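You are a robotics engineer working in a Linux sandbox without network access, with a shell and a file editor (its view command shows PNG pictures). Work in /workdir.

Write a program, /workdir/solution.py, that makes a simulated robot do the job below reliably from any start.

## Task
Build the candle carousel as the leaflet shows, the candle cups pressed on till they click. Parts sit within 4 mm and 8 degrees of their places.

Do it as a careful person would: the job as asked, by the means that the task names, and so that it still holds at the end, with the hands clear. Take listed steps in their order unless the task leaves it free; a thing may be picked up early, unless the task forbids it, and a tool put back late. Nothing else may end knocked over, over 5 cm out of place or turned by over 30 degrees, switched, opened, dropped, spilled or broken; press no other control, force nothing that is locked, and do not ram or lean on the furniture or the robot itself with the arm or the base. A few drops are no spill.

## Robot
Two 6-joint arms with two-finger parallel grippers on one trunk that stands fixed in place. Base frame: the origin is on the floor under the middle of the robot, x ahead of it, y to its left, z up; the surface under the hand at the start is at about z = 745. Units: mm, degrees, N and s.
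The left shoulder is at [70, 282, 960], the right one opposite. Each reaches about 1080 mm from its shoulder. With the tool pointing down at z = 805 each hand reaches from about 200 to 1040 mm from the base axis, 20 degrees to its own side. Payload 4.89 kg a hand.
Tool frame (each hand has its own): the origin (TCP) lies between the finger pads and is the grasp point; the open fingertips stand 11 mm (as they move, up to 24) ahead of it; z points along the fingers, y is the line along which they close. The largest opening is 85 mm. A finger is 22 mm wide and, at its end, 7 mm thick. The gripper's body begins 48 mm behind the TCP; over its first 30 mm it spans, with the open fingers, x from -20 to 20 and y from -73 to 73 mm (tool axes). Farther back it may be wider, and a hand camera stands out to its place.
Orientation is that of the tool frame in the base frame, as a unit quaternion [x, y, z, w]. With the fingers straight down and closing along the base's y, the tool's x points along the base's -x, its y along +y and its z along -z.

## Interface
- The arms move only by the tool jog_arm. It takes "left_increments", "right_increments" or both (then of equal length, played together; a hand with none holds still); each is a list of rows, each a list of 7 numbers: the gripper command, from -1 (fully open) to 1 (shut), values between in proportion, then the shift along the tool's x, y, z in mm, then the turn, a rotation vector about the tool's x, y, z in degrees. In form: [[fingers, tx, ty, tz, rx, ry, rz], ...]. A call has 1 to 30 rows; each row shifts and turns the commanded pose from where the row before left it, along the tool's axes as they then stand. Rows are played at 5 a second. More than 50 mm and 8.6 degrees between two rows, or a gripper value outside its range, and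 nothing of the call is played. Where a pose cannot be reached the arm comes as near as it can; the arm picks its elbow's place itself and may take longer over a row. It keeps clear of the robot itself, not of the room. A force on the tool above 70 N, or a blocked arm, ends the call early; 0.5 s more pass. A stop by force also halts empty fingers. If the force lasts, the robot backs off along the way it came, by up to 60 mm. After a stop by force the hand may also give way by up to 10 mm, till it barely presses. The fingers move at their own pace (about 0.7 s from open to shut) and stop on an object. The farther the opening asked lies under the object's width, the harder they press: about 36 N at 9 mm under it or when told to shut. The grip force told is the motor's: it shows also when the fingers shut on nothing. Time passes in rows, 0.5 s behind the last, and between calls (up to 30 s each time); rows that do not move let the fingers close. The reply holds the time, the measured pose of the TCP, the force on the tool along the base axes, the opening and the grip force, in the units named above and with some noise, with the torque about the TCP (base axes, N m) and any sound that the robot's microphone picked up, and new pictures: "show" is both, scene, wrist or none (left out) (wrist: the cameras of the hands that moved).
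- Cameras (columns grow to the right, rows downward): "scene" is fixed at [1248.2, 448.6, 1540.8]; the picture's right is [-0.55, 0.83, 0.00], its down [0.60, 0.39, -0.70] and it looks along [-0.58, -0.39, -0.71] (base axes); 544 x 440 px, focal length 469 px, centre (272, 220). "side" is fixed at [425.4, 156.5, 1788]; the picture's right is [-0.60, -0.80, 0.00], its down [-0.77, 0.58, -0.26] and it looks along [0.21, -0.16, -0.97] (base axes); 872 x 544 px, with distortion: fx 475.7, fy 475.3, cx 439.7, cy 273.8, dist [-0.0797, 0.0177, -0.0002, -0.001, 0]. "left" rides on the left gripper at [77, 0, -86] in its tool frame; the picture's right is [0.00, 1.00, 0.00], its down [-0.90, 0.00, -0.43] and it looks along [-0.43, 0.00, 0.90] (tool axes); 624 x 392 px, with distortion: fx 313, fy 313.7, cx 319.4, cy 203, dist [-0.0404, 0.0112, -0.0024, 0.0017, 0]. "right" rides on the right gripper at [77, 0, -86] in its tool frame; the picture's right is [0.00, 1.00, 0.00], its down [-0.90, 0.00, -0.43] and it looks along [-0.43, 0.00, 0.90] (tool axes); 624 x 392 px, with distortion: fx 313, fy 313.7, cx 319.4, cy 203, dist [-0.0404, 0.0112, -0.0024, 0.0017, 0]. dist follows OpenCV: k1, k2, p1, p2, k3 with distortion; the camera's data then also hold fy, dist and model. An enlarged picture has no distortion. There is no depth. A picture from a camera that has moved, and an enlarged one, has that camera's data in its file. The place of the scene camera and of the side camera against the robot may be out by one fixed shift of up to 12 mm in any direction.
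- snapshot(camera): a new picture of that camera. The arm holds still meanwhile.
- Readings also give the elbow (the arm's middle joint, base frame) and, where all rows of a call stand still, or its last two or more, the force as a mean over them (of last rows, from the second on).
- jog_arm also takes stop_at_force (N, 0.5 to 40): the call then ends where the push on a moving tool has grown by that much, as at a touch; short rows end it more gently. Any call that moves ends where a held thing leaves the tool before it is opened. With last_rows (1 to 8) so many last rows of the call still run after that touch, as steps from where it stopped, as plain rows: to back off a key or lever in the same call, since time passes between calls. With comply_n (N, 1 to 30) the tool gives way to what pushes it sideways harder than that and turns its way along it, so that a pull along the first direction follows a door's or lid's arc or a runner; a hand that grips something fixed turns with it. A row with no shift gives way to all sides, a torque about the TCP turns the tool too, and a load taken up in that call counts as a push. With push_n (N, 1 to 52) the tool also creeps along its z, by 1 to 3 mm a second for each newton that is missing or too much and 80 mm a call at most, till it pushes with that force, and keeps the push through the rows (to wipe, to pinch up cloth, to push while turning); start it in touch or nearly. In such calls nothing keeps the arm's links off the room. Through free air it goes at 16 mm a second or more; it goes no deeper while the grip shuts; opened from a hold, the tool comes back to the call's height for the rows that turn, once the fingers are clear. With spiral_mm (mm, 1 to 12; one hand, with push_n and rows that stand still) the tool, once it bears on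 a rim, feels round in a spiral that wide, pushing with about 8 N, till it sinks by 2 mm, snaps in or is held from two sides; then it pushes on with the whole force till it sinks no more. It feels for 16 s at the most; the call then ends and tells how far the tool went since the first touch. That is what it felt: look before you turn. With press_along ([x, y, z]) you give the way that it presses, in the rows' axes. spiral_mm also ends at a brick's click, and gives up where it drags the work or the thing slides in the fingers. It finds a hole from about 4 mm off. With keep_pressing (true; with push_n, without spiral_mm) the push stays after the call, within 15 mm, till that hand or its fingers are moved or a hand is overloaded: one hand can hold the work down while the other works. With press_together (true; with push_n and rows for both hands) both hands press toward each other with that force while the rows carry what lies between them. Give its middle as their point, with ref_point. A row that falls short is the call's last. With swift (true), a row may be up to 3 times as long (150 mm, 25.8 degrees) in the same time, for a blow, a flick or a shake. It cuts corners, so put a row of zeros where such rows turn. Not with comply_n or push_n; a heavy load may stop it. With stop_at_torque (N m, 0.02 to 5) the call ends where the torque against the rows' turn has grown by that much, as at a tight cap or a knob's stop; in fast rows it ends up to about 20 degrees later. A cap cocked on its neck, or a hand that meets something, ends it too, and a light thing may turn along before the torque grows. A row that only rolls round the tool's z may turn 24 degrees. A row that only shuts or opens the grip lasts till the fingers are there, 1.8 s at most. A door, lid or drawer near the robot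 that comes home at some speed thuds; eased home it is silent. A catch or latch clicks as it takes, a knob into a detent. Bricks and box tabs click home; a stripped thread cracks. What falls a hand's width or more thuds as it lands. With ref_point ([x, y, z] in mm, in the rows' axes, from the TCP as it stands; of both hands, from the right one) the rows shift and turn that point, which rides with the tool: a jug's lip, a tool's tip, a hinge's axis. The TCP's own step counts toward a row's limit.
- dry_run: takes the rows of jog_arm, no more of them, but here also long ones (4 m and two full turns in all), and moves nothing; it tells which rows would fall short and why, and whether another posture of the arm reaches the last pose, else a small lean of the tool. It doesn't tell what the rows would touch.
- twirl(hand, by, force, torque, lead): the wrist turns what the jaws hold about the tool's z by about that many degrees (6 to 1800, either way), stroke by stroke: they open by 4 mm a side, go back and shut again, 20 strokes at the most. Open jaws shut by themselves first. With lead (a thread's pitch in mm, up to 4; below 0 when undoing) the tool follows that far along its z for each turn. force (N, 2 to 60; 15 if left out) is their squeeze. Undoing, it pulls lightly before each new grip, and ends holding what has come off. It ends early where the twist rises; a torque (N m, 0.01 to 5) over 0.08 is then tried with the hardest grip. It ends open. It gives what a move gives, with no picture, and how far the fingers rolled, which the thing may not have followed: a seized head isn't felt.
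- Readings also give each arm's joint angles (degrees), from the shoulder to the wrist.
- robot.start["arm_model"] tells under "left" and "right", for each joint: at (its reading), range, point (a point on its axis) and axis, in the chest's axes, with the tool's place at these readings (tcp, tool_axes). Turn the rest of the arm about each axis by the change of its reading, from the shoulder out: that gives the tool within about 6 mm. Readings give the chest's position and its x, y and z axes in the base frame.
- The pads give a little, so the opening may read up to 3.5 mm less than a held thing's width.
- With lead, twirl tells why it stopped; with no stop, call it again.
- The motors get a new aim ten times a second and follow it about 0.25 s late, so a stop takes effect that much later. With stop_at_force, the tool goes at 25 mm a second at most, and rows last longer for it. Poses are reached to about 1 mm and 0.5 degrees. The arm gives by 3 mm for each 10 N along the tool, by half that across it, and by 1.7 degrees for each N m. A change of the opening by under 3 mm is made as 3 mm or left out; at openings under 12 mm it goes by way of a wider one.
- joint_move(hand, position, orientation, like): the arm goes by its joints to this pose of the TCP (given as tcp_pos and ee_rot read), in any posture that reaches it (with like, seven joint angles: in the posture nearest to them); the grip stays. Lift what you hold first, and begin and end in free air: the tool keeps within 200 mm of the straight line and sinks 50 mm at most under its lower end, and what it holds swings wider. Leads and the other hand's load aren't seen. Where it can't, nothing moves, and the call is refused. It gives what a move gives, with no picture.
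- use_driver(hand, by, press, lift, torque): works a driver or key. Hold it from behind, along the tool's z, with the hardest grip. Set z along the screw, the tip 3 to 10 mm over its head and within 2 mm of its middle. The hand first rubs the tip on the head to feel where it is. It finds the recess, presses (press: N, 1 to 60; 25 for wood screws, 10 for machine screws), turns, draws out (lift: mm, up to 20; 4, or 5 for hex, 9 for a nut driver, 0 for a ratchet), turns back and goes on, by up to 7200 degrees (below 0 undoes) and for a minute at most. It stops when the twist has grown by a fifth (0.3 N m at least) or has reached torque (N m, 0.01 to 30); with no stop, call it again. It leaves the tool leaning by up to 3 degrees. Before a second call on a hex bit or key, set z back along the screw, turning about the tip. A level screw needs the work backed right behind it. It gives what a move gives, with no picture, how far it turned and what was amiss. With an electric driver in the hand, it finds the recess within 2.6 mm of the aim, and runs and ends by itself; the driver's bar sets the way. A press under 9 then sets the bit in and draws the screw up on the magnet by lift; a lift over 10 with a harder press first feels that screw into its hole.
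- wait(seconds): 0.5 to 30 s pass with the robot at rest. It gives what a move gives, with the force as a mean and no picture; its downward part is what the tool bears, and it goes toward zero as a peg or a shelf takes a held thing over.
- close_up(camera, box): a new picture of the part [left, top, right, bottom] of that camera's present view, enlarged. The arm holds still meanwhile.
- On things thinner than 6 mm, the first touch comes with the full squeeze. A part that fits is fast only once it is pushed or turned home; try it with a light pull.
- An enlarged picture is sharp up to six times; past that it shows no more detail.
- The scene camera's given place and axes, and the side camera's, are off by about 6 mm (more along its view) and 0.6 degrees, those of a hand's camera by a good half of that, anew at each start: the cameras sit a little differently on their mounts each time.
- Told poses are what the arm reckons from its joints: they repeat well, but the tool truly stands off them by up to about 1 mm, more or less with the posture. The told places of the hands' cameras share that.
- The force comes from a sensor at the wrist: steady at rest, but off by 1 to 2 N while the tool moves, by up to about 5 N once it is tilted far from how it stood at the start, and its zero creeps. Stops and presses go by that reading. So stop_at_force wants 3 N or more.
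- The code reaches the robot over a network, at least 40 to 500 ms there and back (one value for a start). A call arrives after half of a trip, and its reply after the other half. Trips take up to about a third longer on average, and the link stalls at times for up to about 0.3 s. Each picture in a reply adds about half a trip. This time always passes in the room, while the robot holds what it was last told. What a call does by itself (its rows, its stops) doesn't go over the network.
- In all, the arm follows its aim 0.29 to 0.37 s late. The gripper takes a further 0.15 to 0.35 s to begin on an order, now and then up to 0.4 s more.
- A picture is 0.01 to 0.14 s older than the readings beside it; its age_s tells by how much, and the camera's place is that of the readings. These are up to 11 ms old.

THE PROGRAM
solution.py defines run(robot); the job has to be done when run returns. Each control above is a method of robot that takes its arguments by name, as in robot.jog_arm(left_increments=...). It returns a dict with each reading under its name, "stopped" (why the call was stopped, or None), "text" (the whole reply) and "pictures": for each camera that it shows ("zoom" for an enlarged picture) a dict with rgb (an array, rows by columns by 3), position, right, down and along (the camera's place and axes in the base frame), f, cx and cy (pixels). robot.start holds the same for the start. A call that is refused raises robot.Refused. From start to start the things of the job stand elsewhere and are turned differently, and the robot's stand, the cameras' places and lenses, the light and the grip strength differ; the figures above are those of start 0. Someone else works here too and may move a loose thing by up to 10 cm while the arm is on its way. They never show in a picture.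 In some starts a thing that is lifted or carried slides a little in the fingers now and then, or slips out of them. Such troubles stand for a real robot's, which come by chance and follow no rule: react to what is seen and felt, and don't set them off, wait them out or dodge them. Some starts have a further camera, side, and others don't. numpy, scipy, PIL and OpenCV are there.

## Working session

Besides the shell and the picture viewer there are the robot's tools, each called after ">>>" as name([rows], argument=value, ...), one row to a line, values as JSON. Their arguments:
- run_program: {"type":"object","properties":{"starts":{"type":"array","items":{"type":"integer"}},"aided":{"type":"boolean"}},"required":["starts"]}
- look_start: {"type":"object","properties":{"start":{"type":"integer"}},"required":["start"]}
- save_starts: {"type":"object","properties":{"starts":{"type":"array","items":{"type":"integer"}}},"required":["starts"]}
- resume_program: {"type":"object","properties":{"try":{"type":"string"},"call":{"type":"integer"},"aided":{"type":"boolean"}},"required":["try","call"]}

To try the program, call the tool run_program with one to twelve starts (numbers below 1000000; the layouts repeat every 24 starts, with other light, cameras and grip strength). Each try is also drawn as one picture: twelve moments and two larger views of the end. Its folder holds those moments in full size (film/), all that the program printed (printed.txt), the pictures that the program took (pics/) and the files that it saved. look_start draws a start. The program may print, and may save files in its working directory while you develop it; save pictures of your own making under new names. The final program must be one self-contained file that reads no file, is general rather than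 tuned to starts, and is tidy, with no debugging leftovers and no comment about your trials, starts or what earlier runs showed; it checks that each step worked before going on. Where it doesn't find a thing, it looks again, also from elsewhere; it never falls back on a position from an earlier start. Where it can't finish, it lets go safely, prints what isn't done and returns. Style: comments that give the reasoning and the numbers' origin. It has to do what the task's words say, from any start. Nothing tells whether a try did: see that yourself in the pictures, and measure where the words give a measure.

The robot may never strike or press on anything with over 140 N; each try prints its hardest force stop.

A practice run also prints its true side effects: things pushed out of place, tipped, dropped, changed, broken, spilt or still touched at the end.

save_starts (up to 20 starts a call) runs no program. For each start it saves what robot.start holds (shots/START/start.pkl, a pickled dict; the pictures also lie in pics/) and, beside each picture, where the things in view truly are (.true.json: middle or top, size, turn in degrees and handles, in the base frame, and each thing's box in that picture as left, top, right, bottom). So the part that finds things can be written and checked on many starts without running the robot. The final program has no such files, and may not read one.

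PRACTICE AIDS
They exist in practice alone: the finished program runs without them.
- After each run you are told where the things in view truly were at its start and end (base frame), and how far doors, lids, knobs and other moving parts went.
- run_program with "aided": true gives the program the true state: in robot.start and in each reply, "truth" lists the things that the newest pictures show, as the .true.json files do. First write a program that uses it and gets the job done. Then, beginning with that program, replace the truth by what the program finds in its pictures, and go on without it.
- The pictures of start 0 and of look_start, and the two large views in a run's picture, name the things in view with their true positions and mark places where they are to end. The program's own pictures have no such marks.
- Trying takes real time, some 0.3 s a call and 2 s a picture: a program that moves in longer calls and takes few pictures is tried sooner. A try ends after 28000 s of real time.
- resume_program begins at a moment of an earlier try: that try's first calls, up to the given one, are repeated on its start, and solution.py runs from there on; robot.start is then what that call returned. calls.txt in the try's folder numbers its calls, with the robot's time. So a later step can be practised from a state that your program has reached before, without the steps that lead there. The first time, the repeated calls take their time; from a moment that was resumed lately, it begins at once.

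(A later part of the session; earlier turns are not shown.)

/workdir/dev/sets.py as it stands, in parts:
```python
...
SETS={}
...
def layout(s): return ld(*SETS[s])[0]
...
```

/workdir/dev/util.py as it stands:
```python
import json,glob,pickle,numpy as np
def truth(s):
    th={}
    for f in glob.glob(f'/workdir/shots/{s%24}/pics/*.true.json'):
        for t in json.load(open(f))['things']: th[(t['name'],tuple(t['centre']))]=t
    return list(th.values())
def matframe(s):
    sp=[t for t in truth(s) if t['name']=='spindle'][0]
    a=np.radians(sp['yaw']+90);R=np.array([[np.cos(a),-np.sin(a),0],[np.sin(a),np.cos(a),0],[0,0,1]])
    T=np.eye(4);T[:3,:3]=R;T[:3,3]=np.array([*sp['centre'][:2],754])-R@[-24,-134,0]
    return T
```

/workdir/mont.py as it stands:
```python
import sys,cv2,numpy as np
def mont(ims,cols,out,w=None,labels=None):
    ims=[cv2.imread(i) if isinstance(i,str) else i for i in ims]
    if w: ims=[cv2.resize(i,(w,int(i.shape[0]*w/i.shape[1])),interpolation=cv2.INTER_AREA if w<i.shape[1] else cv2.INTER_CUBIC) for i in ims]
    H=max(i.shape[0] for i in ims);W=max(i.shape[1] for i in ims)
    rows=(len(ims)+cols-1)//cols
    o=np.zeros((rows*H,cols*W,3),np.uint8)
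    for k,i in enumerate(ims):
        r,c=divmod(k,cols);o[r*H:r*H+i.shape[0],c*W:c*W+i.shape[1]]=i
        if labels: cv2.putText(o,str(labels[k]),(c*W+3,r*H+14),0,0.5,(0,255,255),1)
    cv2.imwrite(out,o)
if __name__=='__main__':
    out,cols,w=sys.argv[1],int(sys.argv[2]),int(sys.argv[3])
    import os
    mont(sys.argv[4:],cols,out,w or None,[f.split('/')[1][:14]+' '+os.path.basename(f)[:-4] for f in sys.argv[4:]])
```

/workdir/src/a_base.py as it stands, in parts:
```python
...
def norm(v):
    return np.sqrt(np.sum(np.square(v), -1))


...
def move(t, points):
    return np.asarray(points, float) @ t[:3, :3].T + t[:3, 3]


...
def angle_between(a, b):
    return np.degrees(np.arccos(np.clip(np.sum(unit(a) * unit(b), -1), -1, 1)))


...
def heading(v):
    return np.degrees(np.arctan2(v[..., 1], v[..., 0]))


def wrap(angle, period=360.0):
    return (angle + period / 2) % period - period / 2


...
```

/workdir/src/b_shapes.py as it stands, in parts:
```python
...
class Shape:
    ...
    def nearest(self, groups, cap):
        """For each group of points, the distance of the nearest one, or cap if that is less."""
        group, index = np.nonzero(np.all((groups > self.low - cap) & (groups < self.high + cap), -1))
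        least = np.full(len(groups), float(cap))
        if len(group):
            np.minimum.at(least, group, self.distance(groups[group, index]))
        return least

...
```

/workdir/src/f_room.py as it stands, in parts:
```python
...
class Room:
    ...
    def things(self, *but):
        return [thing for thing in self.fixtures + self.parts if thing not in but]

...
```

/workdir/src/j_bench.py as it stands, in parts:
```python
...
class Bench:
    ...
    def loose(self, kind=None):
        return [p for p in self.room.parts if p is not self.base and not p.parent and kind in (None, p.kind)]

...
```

```bash
cd /workdir && cat src/d_vision.py dev/t13.py dev/sets.py dev/dumps.py dev/trace.py
```

```text
# ---------------------------------------------------------------------------------------------
# Pictures, and fitting a shape to the edges in them.
# ---------------------------------------------------------------------------------------------

def sample(image, uv):
    """The image at any array of (column, row) places; zero outside."""
    flat = uv.reshape(-1, 2).astype(np.float32)
    count = len(flat)
    flat = np.vstack([flat, np.zeros((256 - count % 256, 2), np.float32)]).reshape(-1, 256, 2)
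    values = cv2.remap(image, flat, None, cv2.INTER_LINEAR)
    return values.reshape(-1, *image.shape[2:])[:count].reshape(*uv.shape[:-1], *image.shape[2:])


def tones(rgb):
    """Lightness, red against green and blue against green, as logarithms: shade changes only the first."""
    r, g, b = cv2.split(np.log(rgb.astype(np.float32) + 12))
    return cv2.merge([(r + g + b) / 3, r - g, b - g])


def hidden(points, eye, blockers):
    """Which points have one of these shapes, each at its pose, between them and the eye."""
    rays = unit(points - eye)
    covered = np.zeros(len(points), bool)
    for shape, t in blockers:
        middle = move(t, shape.middle) - eye
        near = ~covered & (middle @ middle - (rays @ middle) ** 2 < (shape.radius + 1) ** 2)
        if near.any():
            back = inv(t)
            covered[near] = shape.hides(move(back, points[near]), move(back, eye), 0.5)
    return covered


class View:
    """An enlarged (so undistorted) picture. The camera's pose has x to the right, y down and z ahead."""

    def __init__(self, picture, mount=np.eye(4)):
        axes = np.column_stack([picture["right"], picture["down"], picture["along"]])
        self.told = pose(Rotation.from_matrix(axes).as_matrix(), picture["position"])
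        self.camera = self.told @ mount
        self.f, self.centre = picture["f"], np.array([picture["cx"], picture["cy"]])
        self.rgb = picture["rgb"]
        self.size = np.array(self.rgb.shape[1::-1])
        self.tool, self.blockers = None, []  # for a hand camera: the tool's pose, and the fingers with their load
        self.tint = np.zeros(3)  # the mat's tones, as this camera gives them

    @property
    def eye(self):
        return self.camera[:3, 3]

    def project(self, points):
        q = (points - self.eye) @ self.camera[:3, :3]
        return self.centre + self.f * q[..., :2] / np.maximum(q[..., 2:], 1e-3)

    def rays(self, uv):
        xy = (uv - self.centre) / self.f
        return np.concatenate([xy, np.ones_like(xy[..., :1])], -1) @ self.camera[:3, :3].T

    def at_height(self, uv, z):
        rays = self.rays(np.asarray(uv, float))
        return self.eye + rays * ((z - self.eye[2]) / rays[..., 2:])

    def scale(self, point):
        """Pixels for each mm at that point."""
        return self.f / max(np.dot(point - self.eye, self.camera[:3, 2]), 1.0)

    def sees(self, points, blockers=()):
        """Which points lie in the picture with nothing known in front of them."""
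        uv = self.project(points)
        seen = np.all((uv > 2) & (uv < self.size - 3), 1)
        seen[seen] = ~hidden(points[seen], self.eye, [*self.blockers, *blockers])
        return seen

    @functools.lru_cache(16)
    def slope(self, level):
        """Gradients by column and by row, at a blur of about 2 ** level pixels.

        Lightness counts for less than hue, which plays down shadows and the mat's grid. A step
        of 1 in a tone gives a peak of about 1 at every level.
        """
        image = self.rgb.astype(np.float32)
        for _ in range(level):
            image = cv2.pyrDown(image)
        image = tones(cv2.GaussianBlur(image, (0, 0), 1.0)) * np.float32([0.8, 1.2, 1.2])
        return [cv2.Sobel(image, -1, dx, 1 - dx, scale=0.42) for dx in (1, 0)]

    def edge_strength(self, uv, normals, level):
        """From 0 to 1: how clear an edge runs across these normals at these places."""
        gx, gy = (sample(g, uv / 2 ** level) for g in self.slope(level))
        nx, ny = normals[..., :1], normals[..., 1:]
        strength = np.maximum(norm(gx * nx + gy * ny) - 1.2 * norm(gy * nx - gx * ny), 0)
        return strength / (strength + 0.1)


def visible_edges(shape, t, view, blockers=()):
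    """The edges that a view shows of a shape at pose t, as rows (point, tangent), and their weights."""
    eye = move(inv(t), view.eye)
    points, tangents, weights = shape.showing(eye)
    index = np.flatnonzero(view.sees(move(t, points), blockers))
    index = index[::len(index) // 800 + 1]
    index = index[~shape.hides(points[index], eye)]
    return np.c_[points, tangents][index], weights[index]


def match_edges(edges, t, view, reach):
    """Looks up to `reach` mm to both sides of each edge for the nearest clear edge in the picture.

    Gives the points, the direction in space in which each was looked for, how far off the edge
    was found (mm) and how clear it is (0 to 1).
    """
    points, tangents = move(t, edges[:, :3]), edges[:, 3:6] @ t[:3, :3].T
    across = unit(np.cross(points - view.eye, tangents))
    uv = view.project(points)
    run = unit(view.project(points + 0.1 * tangents) - uv)
    normals = run[:, ::-1] * [1, -1]
    rate = np.sum((view.project(points + across) - uv) * normals, 1)
    normals, rate = normals * np.sign(rate)[:, None], np.abs(rate) + 1e-6
    span = max(reach * np.median(rate), 3.0)
    level = int(np.clip(np.log2(span / 6), 0, 3))
    steps = np.linspace(-span, span, 25)
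    strength = view.edge_strength(uv[:, None] + steps[:, None] * normals[:, None], normals[:, None], level)
    before, here, after = strength[:, :-2], strength[:, 1:-1], strength[:, 2:]
    merit = np.where((here >= before) & (here > after), here, 0) * np.exp(-2 * (steps[1:-1] / span) ** 2)
    rows, best = np.arange(len(uv)), merit.argmax(1)
    a, b, c = before[rows, best], here[rows, best], after[rows, best]
    found = steps[best + 1] + span / 12 * np.clip(0.5 * (c - a) / np.maximum(2 * b - a - c, 1e-6), -0.5, 0.5)
    return points, across, found / rate, np.where(merit[rows, best] > 0, b, 0)


def edge_terms(edges, weights, t, view, reach, pivot):
    """One view's normal equations for a shift of the shape and a turn about the pivot.

    The errors of neighbouring edge points go together, so a view counts as 25 separate
    measurements at most, each good to 0.15 mm or 0.7 pixels, or less in the coarse rounds.
    """
    if len(edges) < 6:
        return np.zeros((6, 6)), np.zeros(6)
    points, across, miss, clear = match_edges(edges, t, view, reach)
    noise = max(0.15, 0.7 / view.scale(pivot))
    w = weights * clear ** 2 / (1 + (miss / max(reach / 3, noise)) ** 2)
    w *= min(25 / weights.sum(), 0.3) / max(noise, reach / 8) ** 2
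    rows = np.c_[across, np.cross(points - pivot, across)]
    return rows.T @ (rows * w[:, None]), rows.T @ (w * miss)


def belief(shifts, turns, axes=np.eye(4)):
    """The information matrix of a pose that is known to so many mm along, and degrees about, some axes."""
    rot = np.kron(np.eye(2), axes[:3, :3])
    spread = np.r_[np.broadcast_to(shifts, 3), np.radians(np.broadcast_to(turns, 3))]
    return rot @ np.diag(spread ** -2.0) @ rot.T


def fit(shape, guess, views, prior, reach=3.0, blockers=(), pivot=None, start=None):
    """The pose that lays a shape's edges on those in the views; prior tells how sure the guess is."""
    pivot = shape.middle if pivot is None else pivot
    t = guess if start is None else start
    while True:
        showing = [visible_edges(shape, t, view, blockers) for view in views]
        for _ in range(3):
            point = move(t, pivot)
            info, pull = prior.copy(), prior @ offset(guess, t, pivot)
            for view, (edges, weights) in zip(views, showing):
                h, g = edge_terms(edges, weights, t, view, reach, point)
                info, pull = info + h, pull + g
            t = nudged(t, np.linalg.solve(info, pull), point)
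        if reach < 0.7:
            return t
        reach *= 0.6


def support(shape, t, views, blockers=(), slack=0.5):
    """From 0 to 1: how much of a shape's visible edges the views confirm, to within `slack` mm."""
    total = confirmed = 0.0
    for view in views:
        edges, weights = visible_edges(shape, t, view, blockers)
        if len(edges) >= 6:
            within = max(slack, 1.2 / view.scale(move(t, shape.middle)))
            _, _, miss, clear = match_edges(edges, t, view, 2 * within)
            confirmed += np.sum(weights * np.minimum(clear / 0.6, 1) * np.exp(-(miss / within) ** 4))
            total += weights.sum()
    return confirmed / max(total, 10.0)
from lib import *
from fake import Fake
import json
def N(p): return f"{p.kind}{p.centre.round().astype(int)}t{angle_between(p.pose[:3,2],Z):.0f}"
def mkjob(s,room):
    j=Job.__new__(Job);r=Fake(s%24);j.arms=[Arm(r,h) for h in ('left','right')];room.arms=j.arms;j.room=room;j.base=room.parts[0];room.clutter=68
    j.ready=[a for a in j.arms if norm(j.base.centre-a.kin.shoulder)<1060];j.active=None
    for a in j.arms:
        t=heading(room.mat[:3,3]-a.kin.shoulder)*.3;a.at=a.aim=shift(a.kin.shoulder*[1,1,0]+ring(370,t,1080))@leaning(0,0,t)
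    return j
def dry(j,verbose=1):
    room=j.room
    for kind in SEATS:
      while kind in j.lacking():
        if not j.loose(kind): print('none',kind);break
        part=min(j.loose(kind),key=lambda p:(p.tries,-p.centre[2]));part.tries+=1;t0=time.time();arm=j.arm_for(part.centre)
        H={o:1.5*(o is not arm) for o in j.ready};opts=[g for g in grasps(kind) if kind!='cup' or g.pitch<20]
        seats,poses,pen=j.seat_targets(kind);plan=plan_move(room,part,opts,poses,pen,H);how='direct'
        if not plan:
            for k,(poses,pen) in enumerate(j.lay_by_targets(part)):
                plan=plan_move(room,part,grasps(kind),poses,pen,H);how='stage%d'%k
                if plan: break
        if not plan or part.tries>4:
            print('  NO PLAN',N(part),'%.1fs'%(time.time()-t0))
            if part.tries>1: j.mount(part,*seats[0])
            continue
        g=plan[1].grasp
        if verbose or how!='direct' or time.time()-t0>4: print('  ',how,N(part),plan[0].name,'pitch %.0f'%g.pitch,'tip',move(inv(g.hold),[0,0,fingertip(g.width)]).round(1),'w',g.width,g.opening,'tilts %.0f %.0f'%tuple(angle_between(s.tool[:3,2],-Z) for s in plan[1:]),'tgt',plan[2].target,'shafts',[int(norm(x)) for s in plan[1:] for x in (s.lift,s.retreat)],'%.1fs'%(time.time()-t0))
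        part.pose=plan[2].tool@g.hold
        if how=='direct': j.mount(part,*seats[plan[2].target])
if __name__=='__main__':
  for s in map(int,sys.argv[2:]):
    room,vs,D=scene(s);f=f'/workdir/tmp/parts{s}.pkl'
    if not os.path.exists(f):
        F=Finder(room,vs);t=room.mat@shift([-25,-135,0]);sp=F.refine('spindle',t,F.best_views(t[:3,3]+40*Z));room.parts.append(Thing('spindle',SHAPES['spindle'],sp.pose))
        found=Finder(room,vs).find({k:n for k,n in KIT.items() if k!='spindle'},*WORKTOP);room.parts.pop();pickle.dump([(x.kind,x.pose) for x in found+[sp]],open(f,'wb'))
    room.parts+=[Thing(k,SHAPES[k],t) for k,t in pickle.load(open(f,'rb'))];print('==',s,len(room.parts)-1)
    dry(mkjob(s,room),int(sys.argv[1]))
from dumps import *
SETS={}
for d in sorted(glob.glob('/workdir/runs/01[789]_*')):
    f=glob.glob(d+'/d*_final.pkl')
    if f: SETS[int(d.split('start')[-1])]=(os.path.basename(d),int(os.path.basename(f[0])[1:4]))
for s in (1,3,19,22): SETS[s]=('016_start%d'%s,2)
def layout(s): return ld(*SETS[s])[0]
def check(s,j):
    out=[]
    for o in truth(s):
        k=KIND[o['name']];c=[p for p in j.room.parts if p.kind==k];f=min(c,key=lambda f:norm(tcentre(k,f.pose)-o['centre']),default=None)
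        d=norm(tcentre(k,f.pose)-o['centre']) if f is not None else 999
        if d>10: out.append(f"MISSING {k} {o['centre']} tilt {o['tilt']}");continue
        tilt=angle_between(f.pose[:3,2],Z)
        if d>2.2 or abs(tilt-o['tilt'])>4: out.append(f"poor {N(f)} d {d:.1f} true tilt {o['tilt']}")
    return out
if __name__=='__main__':
    for s in sorted(SETS):
        j=layout(s);print(s,j.missing(),check(s,j),'cups',[N(p) for p in j.loose('cup') if angle_between(p.pose[:3,2],Z)>6])
from lib import *
from fake import Fake
def N(p): return f"{p.kind}{p.centre.round().astype(int)}t{angle_between(p.pose[:3,2],Z):.0f}"
def P(t): return f"{t[:3,3].round(1)}{np.degrees(rotvec(t)).round(1)}"
def DD(a,b): return (offset(a,b)*[1,1,1,57.3,57.3,57.3]).round(1)
def rundir(run): return sorted(glob.glob(f'/workdir/runs/{run}' if '_' in str(run) else f'/workdir/runs/*_start{run}'))[-1]
def unview(d):
    c=d['told'];rgb=cv2.imdecode(d['jpg'],1)
    v=View(dict(rgb=rgb,position=c[:3,3],right=c[:3,0],down=c[:3,1],along=c[:3,2],f=d['f'],cx=d['centre'][0],cy=d['centre'][1]));v.camera=d['camera'];v.tool=d['tool'];v.tint=d['tint']
    v.blockers=[(fingers(round(d['opening'])),v.tool)]+([(SHAPES[d['held'][0]],v.tool@d['held'][1])] if d['held'] else []);return v
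def ld(run,n):
    """-> job, views, dump"""
    rd=rundir(run);D=pickle.load(open(glob.glob(f'{rd}/d{n:03d}_*.pkl')[0],'rb'));S=D['state'];s=int(rd.split('start')[-1].split('_')[0])
    j=Job.__new__(Job);r=Fake(s%24)
    if os.path.exists(rd+'/start.pkl'): r.start.update(pickle.load(open(rd+'/start.pkl','rb')))
    j.arms=[Arm(r,h) for h in ('left','right')];j.room=room=Room(j.arms,S['mat']);j.random=np.random.default_rng(2)
    room.leaflet=hull('white',S['leaflet'],50);room.clutter=S['clutter']
    room.parts=[Thing(k,getshape(k),t) for k,t,_,_ in S['parts']]
    for p,(_,_,par,seat) in zip(room.parts,S['parts']): p.parent=None if par is None else room.parts[par];p.seat=seat
    j.base=room.parts[0];j.ready=[];j.active=None;j.regrasp=S['regrasp']
    for a,d in zip(j.arms,S['arms']):
        for k in ('at','aim','mount','bias','tint','opening','asked','way_out'): setattr(a,k,d[k])
        r.r[a.name+'_tcp_pos']=a.aim[:3,3]-a.bias;r.r[a.name+'_ee_rot']=Rotation.from_matrix(a.aim[:3,:3]).as_quat();r.r[a.name+'_grip_width']=a.opening
        if d['ready']: j.ready.append(a)
        if d['active']: j.active=a
        if d['held']: k,h,w,o,t=d['held'];a.held=(Thing(k,SHAPES[k],t),h);a.grasp=Grasp(h,w,o)
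    return j,[unview(v) for v in D['views']],D
def show(j,views,out,items=None,cols=2,k=1,raw=False):
    ims=[]
    for v in views:
        if raw: ims.append(overlay(v,[],k=k));continue
        its=items if items is not None else j.room.blockers()
        im=overlay(v,its,blockers=(),k=k)
        ims.append(im)
    while len(ims)%cols: ims.append(np.zeros_like(ims[0]))
    h,w=ims[0].shape[:2];ims=[cv2.resize(i,(w,h)) for i in ims]
    cv2.imwrite('/workdir/tmp/'+out,np.vstack([np.hstack(ims[i:i+cols]) for i in range(0,len(ims),cols)]))
# ---- development tracing (not part of the final program)
import pickle, time, traceback
np.set_printoptions(precision=1,suppress=True,linewidth=200)
LOG=open('log.txt','w');T0=time.time();CLOCK=[0];DEPTH=[0];NV=[0]
def log(*a): print('%5.0f %4.0f'%(CLOCK[0],time.process_time()),' '*DEPTH[0],*a,file=LOG,flush=True)
def P(t): return f"{t[:3,3]}{np.degrees(rotvec(t))}"
def D(a,b): return offset(a,b)*[1,1,1,57.3,57.3,57.3]
def N(p): return f"{p.kind}{p.centre.round().astype(int)}t{angle_between(p.pose[:3,2],Z):.0f}"
def packv(v): return dict(jpg=cv2.imencode('.jpg',v.rgb,[cv2.IMWRITE_JPEG_QUALITY,95])[1],camera=v.camera,told=v.told,f=v.f,centre=v.centre,tool=v.tool,tint=v.tint,opening=getattr(v,'opening',0),held=getattr(v,'held',None))
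def state(job):
    r=job.room;ix={id(p):k for k,p in enumerate(r.parts)}
    return dict(mat=r.mat,leaflet=r.leaflet.corners,clutter=r.clutter,parts=[(p.kind,p.pose,ix.get(id(p.parent)),p.seat) for p in r.parts],
        arms=[dict(name=a.name,at=a.at,aim=a.aim,mount=a.mount,bias=a.bias,tint=a.tint,opening=a.opening,asked=a.asked,ready=a in job.ready,active=a is job.active,way_out=a.way_out,
        held=a.held and (a.held[0].kind,a.held[1],a.grasp.width,a.grasp.opening,a.held[0].pose)) for a in job.arms],regrasp=job.regrasp)
def dump(tag,job,views=(),**k):
    NV[0]+=1;pickle.dump(dict(tag=tag,state=state(job),views=[packv(v) for v in views],**k),open('d%03d_%s.pkl'%(NV[0],tag),'wb'));return 'd%03d'%NV[0]
def patch(cls,name):
    def deco(f):
        old=getattr(cls,name)
        def new(*a,**k): return f(old,*a,**k)
        setattr(cls,name,new)
    return deco
def nest(cls,name,desc=lambda *a,**k:''):
    @patch(cls,name)
    def _(old,*a,**k):
        log('>',name,desc(*a,**k));DEPTH[0]+=1
        try: return old(*a,**k)
        except (Setback,Impasse) as e:
            if not getattr(e,'told',0): e.told=1;log('!!',type(e).__name__,e)
            raise
        finally: DEPTH[0]-=1
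NCALL=[0]
@patch(Arm,'read')
def _(old,a,reply):
    old(a,reply);CLOCK[0]=reply.get('clock',0)
    extra=[l[:110] for l in a.text.split('\n') if not l.startswith(('left_','right_','chest','clock','left joints','right joints','stops so','hardest')) and l.strip() and 'as was asked' not in l]
    if extra and CLOCK[0]>0: log('   TEXT',' / '.join(extra))
@patch(Arm,'look')
def _(old,a,points=None):
    v=old(a,points);v.opening=a.opening;v.held=a.held and (a.held[0].kind,a.held[1]);return v
@patch(Arm,'creep')
def _(old,a,goal,force=8.,step=5.):
    r=old(a,goal,force,step)
    if not r or step<5: log('creep',force,r,'off',D(a.at,goal),'F',a.force,'w',a.opening)
    return r
@patch(Arm,'go')
def _(old,a,goal,step=40.,**k):
    r=old(a,goal,step,**k)
    if step<5 and not k: log('go',r,'off',D(a.at,goal)[:3],'F',a.force,'w',a.opening)
    return r
@patch(Bench,'travel')
def _(old,j,arm,goal,opening=None):
    r=old(j,arm,goal,opening)
    if not r: log('no route',arm.name,P(arm.aim),'->',P(goal),dump('route',j,goal=goal,opening=opening))
    return r
@patch(Bench,'views_of')
def _(old,j,arm,points,count,*a,**k):
    r=old(j,arm,points,count,*a,**k)
    if len(r)<count: log('views',len(r),'of',count)
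    return r
@patch(Bench,'calibrate')
def _(old,j,arm):
    old(j,arm);log('calibrated',arm.name,arm in j.ready,P(arm.mount),'bias',arm.bias,'base',P(j.base.pose))
@patch(Bench,'review')
def _(old,j,views,low,high,doubted=None):
    before={p:(N(p),p.pose) for p in j.loose()};d=dump('review',j,views,low=low,high=high,doubted=doubted and j.room.parts.index(doubted));old(j,views,low,high,doubted)
    log('review',d,len(views),'gone',[v[0] for p,v in before.items() if p not in j.room.parts],'new',[N(p) for p in j.room.parts if p not in before and not p.parent and p is not j.base],
        'moved',[(N(p),D(p.pose,v[1]).round().tolist()) for p,v in before.items() if p in j.room.parts and np.max(np.abs(D(p.pose,v[1]))/[1,1,1,2,2,2])>2.5],'missing',j.missing())
@patch(Bench,'follow')
def _(old,j,thing,views,reach=3.):
    t=thing.pose;r=old(j,thing,views,reach)
    log('follow',thing.kind,r,D(thing.pose,t),'yaw %.0f'%heading((inv(j.base.pose)@thing.pose)[:3,0]),'' if r else dump('follow',j,views,thing=j.room.parts.index(thing)));return r
_sits=Bench.sits
def sits_(kind,t,seat):
    r=_sits(kind,t,seat)
    if norm(t[:3,3]-seat[:3,3])<15: log('sits',kind,r,P(inv(seat)@t))
    return r
Bench.sits=staticmethod(sits_)
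@patch(Job,'check_hold')
def _(old,j,arm,*a):
    h=arm.held[1];v=old(j,arm,*a);w=View.__new__(View);w.__dict__={**v.__dict__,'blockers':v.blockers[:1]};p=arm.held[0]
    log('hold',D(arm.held[1],h),'sup %.2f'%support(p.shape,v.tool@arm.held[1],[w],slack=.35),'w',arm.opening,dump('hold',j,[v],was=h));return v
_plan=plan_move
def plan_move(room,part,options,targets,penalties,handicaps):
    t=time.process_time();r=_plan(room,part,options,targets,penalties,handicaps)
    if r:
        g=r[1].grasp;log('plan',N(part),r[0].name,'pitch %.0f'%g.pitch,'tip',move(inv(g.hold),[0,0,fingertip(g.width)]),'w',g.width,g.opening,'tilts %.0f %.0f'%tuple(angle_between(s.tool[:3,2],-Z) for s in r[1:]),'target',r[2].target,'of',len(targets),'%.1fs'%(time.process_time()-t))
    else: log('NO PLAN',N(part),len(targets),'%.1fs'%(time.process_time()-t))
    return r
_rsu=right_side_up
def right_side_up(t,views,blockers):
    r=_rsu(t,views,blockers)
    if np.dot(r[:3,2],t[:3,2])<0: log('flip',t[:3,3],'to tilt %.0f'%angle_between(r[:3,2],Z))
    return r
nest(Job,'fetch',lambda j,k:k+' '+dump('fetch',j)+' call %d'%NCALL[0]);nest(Job,'insert',lambda j,a:a.name+' '+dump('insert',j)+' call %d'%NCALL[0]);nest(Job,'put_down',lambda j,a:dump('put',j)+' call %d'%NCALL[0])
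nest(Job,'recover',lambda j,s:str(s));nest(Bench,'inspect');nest(Bench,'search',lambda j,k:k);nest(Bench,'scan',lambda j,p,r,d=None:f'{p} {r}');nest(Bench,'get_bearings');nest(Bench,'find_base');nest(Job,'finish')
@patch(Bench,'verify')
def _(old,j,part):
    r=old(j,part);log('verified' if r else 'NOT VERIFIED',N(part));return r
class Counting:
    def __init__(s,r): s.r=r;s.start=r.start;s.Refused=r.Refused
    def __getattr__(s,k):
        f=getattr(s.r,k)
        def g(*a,**kw): NCALL[0]+=1;return f(*a,**kw)
        return g
_run=run
def run(robot):
    pickle.dump({k:v for k,v in robot.start.items() if k in ('arm_model','chest position','chest axes')},open('start.pkl','wb'))
    try: _run(Counting(robot))
    except Exception: log(traceback.format_exc());print(traceback.format_exc()[-600:])
    log('END real %.0f'%(time.time()-T0))
```

```bash
cd /workdir/dev && export OMP_NUM_THREADS=1 OPENBLAS_NUM_THREADS=1 && cat lib.py | head -70; cat > t23.py <<'EOF'
from sets import *
for s in sorted(SETS):
    j=layout(s);m=j.room.mat
    print(s,'mat',m[:2,3].round(),round(heading(m[:3,0])),'arms',[a.name for a in j.ready])
    for p in j.loose('vane'):
        t=p.pose;l=inv(m)@t
        near=[f"{q.kind}" for q in j.room.things(p) if q.shape.nearest(move(inv(q.pose)@p.pose,p.shape.points)[None],3)[0]<3]
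        a=min(j.arms,key=lambda a:norm(t[:3,3]-a.kin.shoulder));to=heading(t[:3,3]-a.kin.shoulder)
        print('    blk',t[:3,3].round(),'r %.0f'%norm((t[:3,3]-a.kin.shoulder)[:2]),'blade rel %4.0f'%wrap(heading(t[:3,0])-to),'z-in-part',t[2,:3].round(2),'tilt %.0f'%angle_between(t[:3,2],Z),near)
EOF
python3 t23.py
```

```text
import sys,os,pickle,glob,time
sys.path.insert(0,'/workdir');sys.path.insert(0,'/workdir/dev')
for _f in sorted(glob.glob('/workdir/src/*.py')):
    exec(compile(open(_f).read(),_f,'exec'),globals())
from mont import mont
from util import truth,matframe
np.set_printoptions(precision=2,suppress=True,linewidth=170)
def overlay(view,items,crop=None,blockers=(),k=1,gamma=0.7):
    im=(255*(view.rgb[...,::-1]/255.)**gamma).astype(np.uint8)
    if k!=1: im=cv2.resize(im,None,fx=k,fy=k,interpolation=cv2.INTER_CUBIC)
    im=np.ascontiguousarray(im)
    for shape,t in items:
        e,w=visible_edges(shape,t,view,blockers)
        if not len(e): continue
        a=view.project(move(t,e[:,:3]-0.3*e[:,3:6]));b=view.project(move(t,e[:,:3]+0.3*e[:,3:6]))
        for p,q,ww in zip(a,b,w):
            cv2.line(im,tuple((((p+.5)*k-.5)*16).astype(int).tolist()),tuple((((q+.5)*k-.5)*16).astype(int).tolist()),(0,255,255) if ww==1 else (255,0,255),1,cv2.LINE_AA,4)
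    return im
def undist(p):
    if p.get('dist') is None or not np.any(p['dist']): return p
    K=np.array([[p['f'],0,p['cx']],[0,p.get('fy',p['f']),p['cy']],[0,0,1.]]);K2=K.copy();K2[1,1]=p['f']
    return {**p,'rgb':cv2.undistort(p['rgb'],K,np.array(p['dist']),None,K2),'dist':None}
def mkview(d):
    c=d['told'];v=View(dict(rgb=d['rgb'],position=c[:3,3],right=c[:3,0],down=c[:3,1],along=c[:3,2],f=d['f'],cx=d['centre'][0],cy=d['centre'][1]));v.camera=d['camera'];return v
def getshape(k): return BASE if k=='base' else SHAPES[k]
def unpack(x):
    if isinstance(x,dict) and 'rgb' in x:
        v=mkview(x);v.tool=x['tool'];v.blockers=[(fingers(round(x.get('opening',0))),v.tool)] if v.tool is not None else [];return v
    if isinstance(x,list): return [unpack(y) for y in x]
    return x
def load(run): return {k:unpack(v) for k,v in pickle.load(open(glob.glob(f'/workdir/runs/*{run}/dump.pkl')[-1],'rb')).items()}
def recal(D):
    for h in ('left','right'):
        if ('cal',h) in D:
            vs,own,m,b=D['cal',h]
            for v in vs: v.camera=v.told
            m1,b1=fit_mount(D['mat']@BASE_ON_MAT,3,vs)
            for v in D['leaf']+sum(D['tiles'],[]):
                if np.allclose(v.told@m,v.camera,atol=1e-6): v.camera=v.told@m1
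            D['cal',h]=(vs,own,m1,b1);D['base']=b1
    return D
KIND={'chime candle':'candle','fir tree':'tree','fan hub':'hub','fan vane':'vane','finial':'finial','spindle':'spindle','turntable':'turntable'}
RUNS=[96,100,102,106,110,111,113,114,117]
def scene(s):
    D=recal(load(f'start{s}'));vs=sum(D['tiles'],[]);T=matframe(s)
    mat=shift([*D['base'][:2,3],754.4])@turn(Z,heading(T[:3,0]))@inv(BASE_ON_MAT)
    room=Room([],mat);room.parts.append(Thing('base',BASE,D['base']));room.leaflet=find_leaflet(D['leaf'],mat)
    for h in ('left','right'):
        if ('cal',h) in D:
            tint=mat_tint(D['cal',h][0],mat,room.blockers())
            for v in vs+D['cal',h][0]:
                if np.allclose(v.told@D['cal',h][2],v.camera,atol=1e-6): v.tint=tint
    return room,vs,D
def tcentre(kind,t): return move(t,SHAPES[kind].middle-[0,0,3*(kind=='candle')])
def compare(s,found):
    tr=truth(s);out=[]
    for o in tr:
        k=KIND[o['name']];c=[f for f in found if f.kind==k];f=min(c,key=lambda f:norm(tcentre(k,f.pose)-o['centre']),default=None)
        d=norm(tcentre(k,f.pose)-o['centre']) if f is not None else 999
        if d>10: out.append(f"MISSING {k} {o['centre']} tilt {o['tilt']}");continue
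        tilt=angle_between(f.pose[:3,2],Z);dt=min(abs(tilt-o['tilt']),abs(180-tilt-o['tilt']) if k=='vane' else 999)
        if d>2.5 or dt>5 or f.edges<.65: out.append(f"poor {k} d {d:.1f} tilt {tilt:.0f}/{o['tilt']} e {f.edges:.2f} c {f.colour:.2f}")
    out.append('cups '+' '.join(f"({angle_between(f.pose[:3,2],Z):.0f}deg z{f.centre[2]:.0f} e{f.edges:.2f} c{f.colour:.2f})" for f in found if f.kind=='cup'))
    return out
0 mat [791. -10.] 0 arms ['left', 'right']
    blk [ 863. -277.  757.] r 815 blade rel  -69 z-in-part [-0.14 -0.44  0.89] tilt 28 []
    blk [907. 130. 757.] r 896 blade rel  107 z-in-part [-0.14 -0.45  0.88] tilt 28 []
    blk [ 836. -230.  764.] r 799 blade rel  -15 z-in-part [-0.05 -0.    1.  ] tilt 3 ['fixture']
    blk [856. 331. 758.] r 801 blade rel  166 z-in-part [-0.16 -0.46  0.87] tilt 29 []
    blk [794. 216. 755.] r 762 blade rel  -10 z-in-part [0.05 0.22 0.97] tilt 13 ['fixture']
    blk [ 965. -151.  761.] r 945 blade rel -105 z-in-part [-0.13  0.43 -0.89] tilt 153 []
1 mat [790. -10.] 0 arms ['left', 'right']
    blk [ 725. -311.  757.] r 674 blade rel   -9 z-in-part [-0.14 -0.43  0.89] tilt 27 []
    blk [ 792. -407.  757.] r 732 blade rel   29 z-in-part [-0.14 -0.45  0.88] tilt 28 []
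    blk [854. 113. 758.] r 851 blade rel   75 z-in-part [-0.14 -0.48  0.87] tilt 30 []
    blk [ 846. -155.  761.] r 829 blade rel  -89 z-in-part [-0.06 -0.8   0.6 ] tilt 53 ['fixture']
    blk [955. 243. 748.] r 912 blade rel   88 z-in-part [-0.15 -0.43  0.89] tilt 27 []
    blk [815. 294. 758.] r 765 blade rel   94 z-in-part [-0.14 -0.49  0.86] tilt 30 []
2 mat [791. -61.] 0 arms ['left', 'right']
    blk [ 952. -278.  748.] r 903 blade rel  174 z-in-part [ 0.01 -0.46  0.89] tilt 28 []
    blk [ 812. -224.  754.] r 777 blade rel  -20 z-in-part [ 0.01 -0.05  1.  ] tilt 3 ['fixture']
    blk [ 885. -399.  758.] r 825 blade rel  -41 z-in-part [-0.14 -0.44  0.89] tilt 27 []
    blk [836. 159. 765.] r 818 blade rel   19 z-in-part [-0.03 -0.05  1.  ] tilt 4 ['fixture']
    blk [933. 180. 759.] r 906 blade rel   51 z-in-part [-0.29 -0.4   0.87] tilt 30 []
    blk [836.  89. 765.] r 843 blade rel   23 z-in-part [-0.03 -0.05  1.  ] tilt 3 ['fixture']
3 mat [791. -10.] 0 arms ['left', 'right']
    blk [ 822. -326.  757.] r 768 blade rel -176 z-in-part [-0.15 -0.45  0.88] tilt 29 []
    blk [ 654. -323.  757.] r 602 blade rel  -52 z-in-part [-0.14 -0.43  0.89] tilt 27 []
    blk [ 665. -425.  755.] r 605 blade rel  -17 z-in-part [-0.22 -0.14  0.97] tilt 15 []
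    blk [814. 306. 758.] r 762 blade rel   29 z-in-part [-0.13 -0.47  0.87] tilt 29 []
    blk [918. 332. 758.] r 862 blade rel  -34 z-in-part [-0.29 -0.46  0.84] tilt 33 []
    blk [804. 118. 757.] r 803 blade rel   47 z-in-part [0.06 0.35 0.94] tilt 20 ['fixture']
4 mat [ 791. -111.] 0 arms ['left', 'right']
    blk [865. 115. 758.] r 861 blade rel -112 z-in-part [-0.15 -0.44  0.88] tilt 28 ['fixture']
    blk [ 957. -385.  749.] r 897 blade rel  -71 z-in-part [-0.15 -0.43  0.89] tilt 27 []
    blk [871. 259. 757.] r 827 blade rel   29 z-in-part [-0.14 -0.44  0.89] tilt 28 []
    blk [825. 241. 757.] r 786 blade rel  134 z-in-part [-0.14 -0.44  0.88] tilt 28 []
    blk [ 810. -502.  758.] r 754 blade rel -105 z-in-part [-0.3  -0.4   0.86] tilt 30 []
    blk [ 880. -333.  757.] r 825 blade rel   57 z-in-part [-0.14 -0.45  0.88] tilt 28 []
5 mat [790. -10.] 0 arms ['left', 'right']
    blk [869. 351. 758.] r 812 blade rel  -51 z-in-part [-0.15 -0.43  0.89] tilt 27 []
    blk [ 814. -389.  757.] r 755 blade rel  -30 z-in-part [-0.14 -0.45  0.88] tilt 28 []
    blk [859. 178. 758.] r 835 blade rel   22 z-in-part [-0.15 -0.45  0.88] tilt 28 []
    blk [ 947. -274.  757.] r 899 blade rel  160 z-in-part [-0.14 -0.43  0.89] tilt 27 []
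    blk [926. 232. 758.] r 886 blade rel -166 z-in-part [-0.14 -0.43  0.89] tilt 27 []
    blk [ 835. -160.  764.] r 817 blade rel  -18 z-in-part [-0.04 -0.01  1.  ] tilt 2 ['fixture']
6 mat [ 623. -495.] -45 arms ['right']
    blk [ 431. -696.  756.] r 462 blade rel  -85 z-in-part [-0.14 -0.43  0.89] tilt 27 []
    blk [ 539. -657.  755.] r 535 blade rel  -68 z-in-part [-0.13 -0.43  0.9 ] tilt 26 []
    blk [ 709. -408.  756.] r 649 blade rel   80 z-in-part [ 0.03 -0.41  0.91] tilt 24 ['fixture', 'fixture']
    blk [ 812. -389.  764.] r 752 blade rel  -44 z-in-part [-0.26 -0.43  0.87] tilt 30 ['fixture']
    blk [ 544. -377.  758.] r 485 blade rel   42 z-in-part [ 0.02 -1.    0.01] tilt 89 []
    blk [ 557. -791.  750.] r 620 blade rel -115 z-in-part [ 0.16 -0.99  0.01] tilt 90 []
7 mat [790.  -9.] 0 arms ['left', 'right']
    blk [854. 307. 757.] r 802 blade rel  -28 z-in-part [-0.14 -0.43  0.89] tilt 27 []
    blk [920. 201. 757.] r 887 blade rel  167 z-in-part [-0.15 -0.45  0.88] tilt 28 []
    blk [ 677. -386.  758.] r 618 blade rel  114 z-in-part [-0.15 -0.43  0.89] tilt 27 []
    blk [800. 170. 758.] r 781 blade rel  104 z-in-part [-0.14 -0.44  0.89] tilt 28 []
    blk [ 855. -203.  758.] r 824 blade rel  143 z-in-part [-0.15 -0.44  0.89] tilt 28 []
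    blk [ 889. -173.  759.] r 865 blade rel  -22 z-in-part [-0.2  -0.47  0.86] tilt 31 []
8 mat [790. -10.] 0 arms ['left', 'right']
    blk [767. 243. 758.] r 728 blade rel    9 z-in-part [-0.15 -0.44  0.88] tilt 28 ['fixture']
    blk [ 829. -361.  757.] r 772 blade rel   12 z-in-part [-0.15 -0.44  0.89] tilt 28 []
    blk [805. 368. 757.] r 747 blade rel  -42 z-in-part [-0.14 -0.44  0.89] tilt 27 []
    blk [ 637. -200.  757.] r 617 blade rel -123 z-in-part [-0.24 -0.18  0.95] tilt 18 []
    blk [722. 333. 757.] r 668 blade rel   72 z-in-part [-0.15 -0.44  0.89] tilt 28 []
    blk [ 835. -160.  765.] r 818 blade rel  -19 z-in-part [-0.04 -0.    1.  ] tilt 2 ['fixture']
9 mat [789. -11.] 0 arms ['left', 'right']
    blk [852. 391. 757.] r 793 blade rel  -56 z-in-part [-0.14 -0.44  0.89] tilt 27 []
    blk [ 697. -332.  757.] r 643 blade rel -130 z-in-part [-0.14 -0.45  0.88] tilt 28 []
    blk [794. 192. 757.] r 768 blade rel -133 z-in-part [ 0.03 -0.51  0.86] tilt 31 ['fixture']
    blk [ 862. -322.  758.] r 808 blade rel  166 z-in-part [-0.15 -0.53  0.84] tilt 33 ['fixture']
    blk [ 897. -171.  771.] r 874 blade rel  143 z-in-part [ 0.06 -0.28 -0.96] tilt 163 ['fixture']
    blk [675. -11. 757.] r 738 blade rel   76 z-in-part [-0.14 -0.42  0.9 ] tilt 26 []
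10 mat [790. -10.] 0 arms ['left', 'right']
    blk [ 835. -160.  765.] r 817 blade rel  -19 z-in-part [-0.04 -0.01  1.  ] tilt 2 ['fixture']
    blk [808. 164. 757.] r 791 blade rel  108 z-in-part [-0.15 -0.45  0.88] tilt 28 []
    blk [ 944. -354.  757.] r 886 blade rel -179 z-in-part [-0.14 -0.44  0.89] tilt 27 []
    blk [907. 238. 757.] r 866 blade rel -126 z-in-part [-0.14 -0.44  0.88] tilt 28 []
    blk [ 938. -302.  754.] r 886 blade rel   89 z-in-part [-0.04  0.    1.  ] tilt 2 []
    blk [631. 133. 748.] r 639 blade rel  121 z-in-part [-0.15 -0.41  0.9 ] tilt 26 []
11 mat [791. -11.] 0 arms ['left', 'right']
    blk [875. 211. 757.] r 841 blade rel   58 z-in-part [-0.14 -0.44  0.89] tilt 28 []
    blk [692. 150. 759.] r 687 blade rel -172 z-in-part [-0.19 -0.5   0.84] tilt 33 []
    blk [ 889. -321.  758.] r 835 blade rel -119 z-in-part [-0.15 -0.44  0.89] tilt 28 []
    blk [ 820. -176.  756.] r 799 blade rel   -3 z-in-part [0.04 0.17 0.98] tilt 10 ['fixture']
    blk [ 892. -231.  759.] r 853 blade rel  -31 z-in-part [-0.2  -0.52  0.83] tilt 34 []
    blk [673. 399. 759.] r 614 blade rel    9 z-in-part [ 0.02 -1.    0.05] tilt 87 []
12 mat [790. -10.] 0 arms ['left', 'right']
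    blk [ 944. -320.  757.] r 890 blade rel  166 z-in-part [-0.14 -0.44  0.89] tilt 27 []
    blk [ 795. -256.  757.] r 753 blade rel -136 z-in-part [-0.14 -0.43  0.89] tilt 27 []
    blk [761. 387. 757.] r 702 blade rel  -21 z-in-part [-0.14 -0.45  0.88] tilt 28 []
    blk [860. 326. 758.] r 806 blade rel   33 z-in-part [-0.15 -0.42  0.9 ] tilt 26 []
    blk [674. 212. 759.] r 649 blade rel  172 z-in-part [-0.29 -0.57  0.77] tilt 40 []
    blk [ 875. -171.  757.] r 852 blade rel -108 z-in-part [-0.14 -0.42  0.9 ] tilt 26 []
13 mat [790. -60.] 0 arms ['left', 'right']
    blk [ 925. -438.  757.] r 865 blade rel  174 z-in-part [-0.15 -0.44  0.88] tilt 28 []
    blk [869.  98. 758.] r 870 blade rel   68 z-in-part [-0.15 -0.44  0.89] tilt 28 []
    blk [898. 300. 758.] r 847 blade rel  130 z-in-part [-0.15 -0.44  0.89] tilt 28 []
    blk [821. 208. 758.] r 790 blade rel   16 z-in-part [-0.15 -0.44  0.89] tilt 28 ['fixture']
    blk [ 879. -251.  758.] r 836 blade rel  153 z-in-part [-0.14 -0.43  0.89] tilt 27 []
    blk [ 931. -253.  760.] r 887 blade rel  -97 z-in-part [ 0.01 -1.    0.01] tilt 89 []
14 mat [790.  -9.] 0 arms ['left', 'right']
    blk [798. 119. 758.] r 797 blade rel   72 z-in-part [-0.04 -0.76  0.65] tilt 50 ['fixture']
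    blk [881. 271. 758.] r 835 blade rel  127 z-in-part [-0.14 -0.42  0.9 ] tilt 26 []
    blk [ 819. -412.  757.] r 760 blade rel  126 z-in-part [-0.15 -0.46  0.88] tilt 29 []
    blk [ 662. -266.  757.] r 622 blade rel   77 z-in-part [-0.14 -0.46  0.88] tilt 29 []
    blk [ 803. -223.  756.] r 768 blade rel  -41 z-in-part [0.07 0.34 0.94] tilt 21 ['fixture']
    blk [835. 211. 764.] r 803 blade rel   15 z-in-part [-0.04 -0.02  1.  ] tilt 2 ['fixture']
15 mat [792. -11.] 0 arms ['left', 'right']
    blk [ 645. -211.  757.] r 621 blade rel -126 z-in-part [-0.23 -0.16  0.96] tilt 16 []
    blk [ 860. -386.  759.] r 801 blade rel -101 z-in-part [-0.22 -0.49  0.84] tilt 32 []
    blk [ 873. -343.  755.] r 817 blade rel  102 z-in-part [-0.03 -0.1   0.99] tilt 6 ['fixture']
    blk [821. 394. 758.] r 762 blade rel  -84 z-in-part [-0.14 -0.43  0.89] tilt 27 []
    blk [837. 279. 764.] r 789 blade rel   10 z-in-part [-0.03 -0.02  1.  ] tilt 2 ['fixture']
    blk [733. 183. 760.] r 713 blade rel   36 z-in-part [ 0.16 -0.99  0.01] tilt 89 []
16 mat [790. -10.] 0 arms ['left', 'right']
    blk [676. -29. 759.] r 730 blade rel  155 z-in-part [-0.28 -0.43  0.86] tilt 31 []
    blk [ 735. -274.  758.] r 691 blade rel   59 z-in-part [-0.15 -0.43  0.89] tilt 27 []
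    blk [ 679. -283.  758.] r 635 blade rel  137 z-in-part [-0.24 -0.57  0.78] tilt 38 []
    blk [801. 133. 757.] r 794 blade rel  116 z-in-part [-0.14 -0.43  0.89] tilt 27 []
    blk [ 825. -212.  758.] r 793 blade rel  -15 z-in-part [-0.15 -0.44  0.89] tilt 28 []
    blk [906. 238. 758.] r 865 blade rel  -76 z-in-part [-0.15 -0.45  0.88] tilt 28 []
17 mat [790. -10.] 0 arms ['left', 'right']
    blk [683. 259. 757.] r 643 blade rel  -60 z-in-part [-0.14 -0.44  0.89] tilt 27 []
    blk [ 868. -251.  757.] r 825 blade rel  -76 z-in-part [-0.15 -0.44  0.89] tilt 28 []
    blk [ 766. -263.  757.] r 723 blade rel   -5 z-in-part [-0.15 -0.45  0.88] tilt 28 ['fixture']
    blk [934. 328. 757.] r 879 blade rel  163 z-in-part [-0.14 -0.43  0.89] tilt 27 []
    blk [ 867. -402.  757.] r 807 blade rel   30 z-in-part [-0.15 -0.44  0.88] tilt 28 []
    blk [627. 100. 752.] r 651 blade rel  101 z-in-part [ 0.16 -0.99 -0.02] tilt 91 []
18 mat [789. -10.] 0 arms ['left', 'right']
    blk [ 820. -187.  754.] r 795 blade rel    3 z-in-part [-0.03 -0.11  0.99] tilt 7 ['fixture']
    blk [ 629. -273.  744.] r 588 blade rel  -97 z-in-part [0.01 0.   1.  ] tilt 1 []
    blk [858. 114. 757.] r 854 blade rel   76 z-in-part [-0.15 -0.44  0.89] tilt 28 []
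    blk [880. 239. 756.] r 840 blade rel  143 z-in-part [0.06 0.31 0.95] tilt 18 ['fixture']
    blk [961. 284. 751.] r 911 blade rel -107 z-in-part [ 0.16 -0.99  0.  ] tilt 90 []
    blk [ 977. -268.  749.] r 929 blade rel -100 z-in-part [0.15 0.98 0.09] tilt 85 []
19 mat [790. -10.] 0 arms ['left', 'right']
    blk [ 905. -322.  758.] r 850 blade rel  171 z-in-part [-0.14 -0.47  0.87] tilt 29 ['fixture']
    blk [859. 275. 756.] r 812 blade rel  -99 z-in-part [ 0.02 -0.46  0.89] tilt 27 ['fixture']
    blk [ 753. -194.  756.] r 729 blade rel  -60 z-in-part [-0.13 -0.43  0.89] tilt 27 []
    blk [743. 134. 765.] r 740 blade rel  172 z-in-part [-0.26 -0.41  0.87] tilt 29 ['fixture']
    blk [ 836. -160.  763.] r 818 blade rel  -19 z-in-part [-0.03 -0.02  1.  ] tilt 2 ['fixture']
    blk [948. 234. 749.] r 907 blade rel  -89 z-in-part [ 0.01 -0.84  0.55] tilt 57 []
20 mat [790. -11.] 0 arms ['left', 'right']
    blk [806. 340. 757.] r 750 blade rel    1 z-in-part [-0.15 -0.44  0.89] tilt 28 []
    blk [ 697. -237.  758.] r 663 blade rel   83 z-in-part [-0.15 -0.43  0.89] tilt 27 []
    blk [ 885. -221.  757.] r 849 blade rel  134 z-in-part [-0.14 -0.44  0.89] tilt 27 []
    blk [733. 165. 758.] r 719 blade rel  -20 z-in-part [ 0.01 -0.48  0.88] tilt 29 ['fixture', 'fixture']
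    blk [ 920. -284.  757.] r 870 blade rel  177 z-in-part [-0.15 -0.44  0.88] tilt 28 []
    blk [835. 139. 764.] r 824 blade rel   20 z-in-part [-0.04 -0.01  1.  ] tilt 2 ['fixture']
21 mat [789. -10.] 0 arms ['left', 'right']
    blk [ 822. -248.  754.] r 781 blade rel -111 z-in-part [-0.04 -0.13  0.99] tilt 8 ['fixture', 'fixture']
    blk [ 720. -293.  757.] r 672 blade rel  -13 z-in-part [-0.15 -0.44  0.89] tilt 27 []
    blk [ 855. -384.  757.] r 795 blade rel   18 z-in-part [-0.15 -0.44  0.89] tilt 28 []
    blk [852. 369. 759.] r 793 blade rel   15 z-in-part [-0.15 -0.44  0.89] tilt 28 []
    blk [782. 193. 757.] r 756 blade rel  -98 z-in-part [ 0.03 -0.53  0.85] tilt 32 ['fixture', 'fixture']
    blk [724. 284. 760.] r 678 blade rel  -47 z-in-part [ 0.05 -0.92  0.38] tilt 67 ['fixture']
22 mat [791. -10.] 0 arms ['left', 'right']
    blk [916. 363. 758.] r 858 blade rel -172 z-in-part [-0.15 -0.45  0.88] tilt 28 []
    blk [ 866. -202.  759.] r 835 blade rel -101 z-in-part [-0.16 -0.43  0.89] tilt 27 []
    blk [ 667. -375.  757.] r 609 blade rel   97 z-in-part [-0.13 -0.45  0.88] tilt 28 []
    blk [659.   2. 758.] r 731 blade rel  106 z-in-part [-0.14 -0.45  0.88] tilt 28 []
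    blk [ 889. -353.  756.] r 832 blade rel  -61 z-in-part [-0.14 -0.43  0.89] tilt 27 []
    blk [640. 108. 758.] r 658 blade rel   25 z-in-part [-0.14 -0.44  0.89] tilt 27 []
23 mat [790. -60.] 0 arms ['left', 'right']
    blk [811. 158. 757.] r 795 blade rel   79 z-in-part [-0.15 -0.44  0.89] tilt 27 ['fixture']
    blk [ 822. -409.  758.] r 762 blade rel  -62 z-in-part [-0.14 -0.44  0.89] tilt 27 []
    blk [ 860. -340.  754.] r 804 blade rel  161 z-in-part [ 0.   -0.01  1.  ] tilt 1 ['fixture']
    blk [ 835. -210.  765.] r 803 blade rel  -15 z-in-part [-0.04 -0.01  1.  ] tilt 2 ['fixture']
    blk [845. 266. 757.] r 801 blade rel  141 z-in-part [-0.15 -0.44  0.89] tilt 28 []
    blk [955. 273. 749.] r 908 blade rel  -90 z-in-part [-0.06 -0.74  0.67] tilt 48 []
```

```bash
cd /workdir && ls runs/016_start1 | head -30; ls runs/016_start1/film | head -20; ls start0/pics shots | head -60
```

```text
calls.txt
d001_review.pkl
d002_fetch.pkl
d003_review.pkl
d004_hold.pkl
d005_insert.pkl
d006_hold.pkl
d007_fetch.pkl
d008_review.pkl
d009_hold.pkl
d010_insert.pkl
d011_hold.pkl
d012_fetch.pkl
d013_review.pkl
d014_hold.pkl
d015_insert.pkl
d016_hold.pkl
d017_fetch.pkl
d018_review.pkl
d019_hold.pkl
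d020_insert.pkl
d021_hold.pkl
d022_fetch.pkl
d023_review.pkl
d024_hold.pkl
d025_insert.pkl
d026_hold.pkl
d027_fetch.pkl
d028_review.pkl
d029_hold.pkl
00_0s.png
01_40s.png
02_90s.png
03_119s.png
04_192s.png
05_270s.png
06_379s.png
07_523s.png
08_717s.png
09_839s.png
10_990s.png
11_1126s.png
shots:
0
1
10
11
12
13
14
15
16
17
18
19
2
20
21
22
23
24
25
26
27
28
29
3
30
31
4
48
49
5
50
51
6
7
8
9

start0/pics:
000_left.json
000_left.png
000_right.json
000_right.png
000_scene.json
000_scene.png
000_side.json
000_side.png
```

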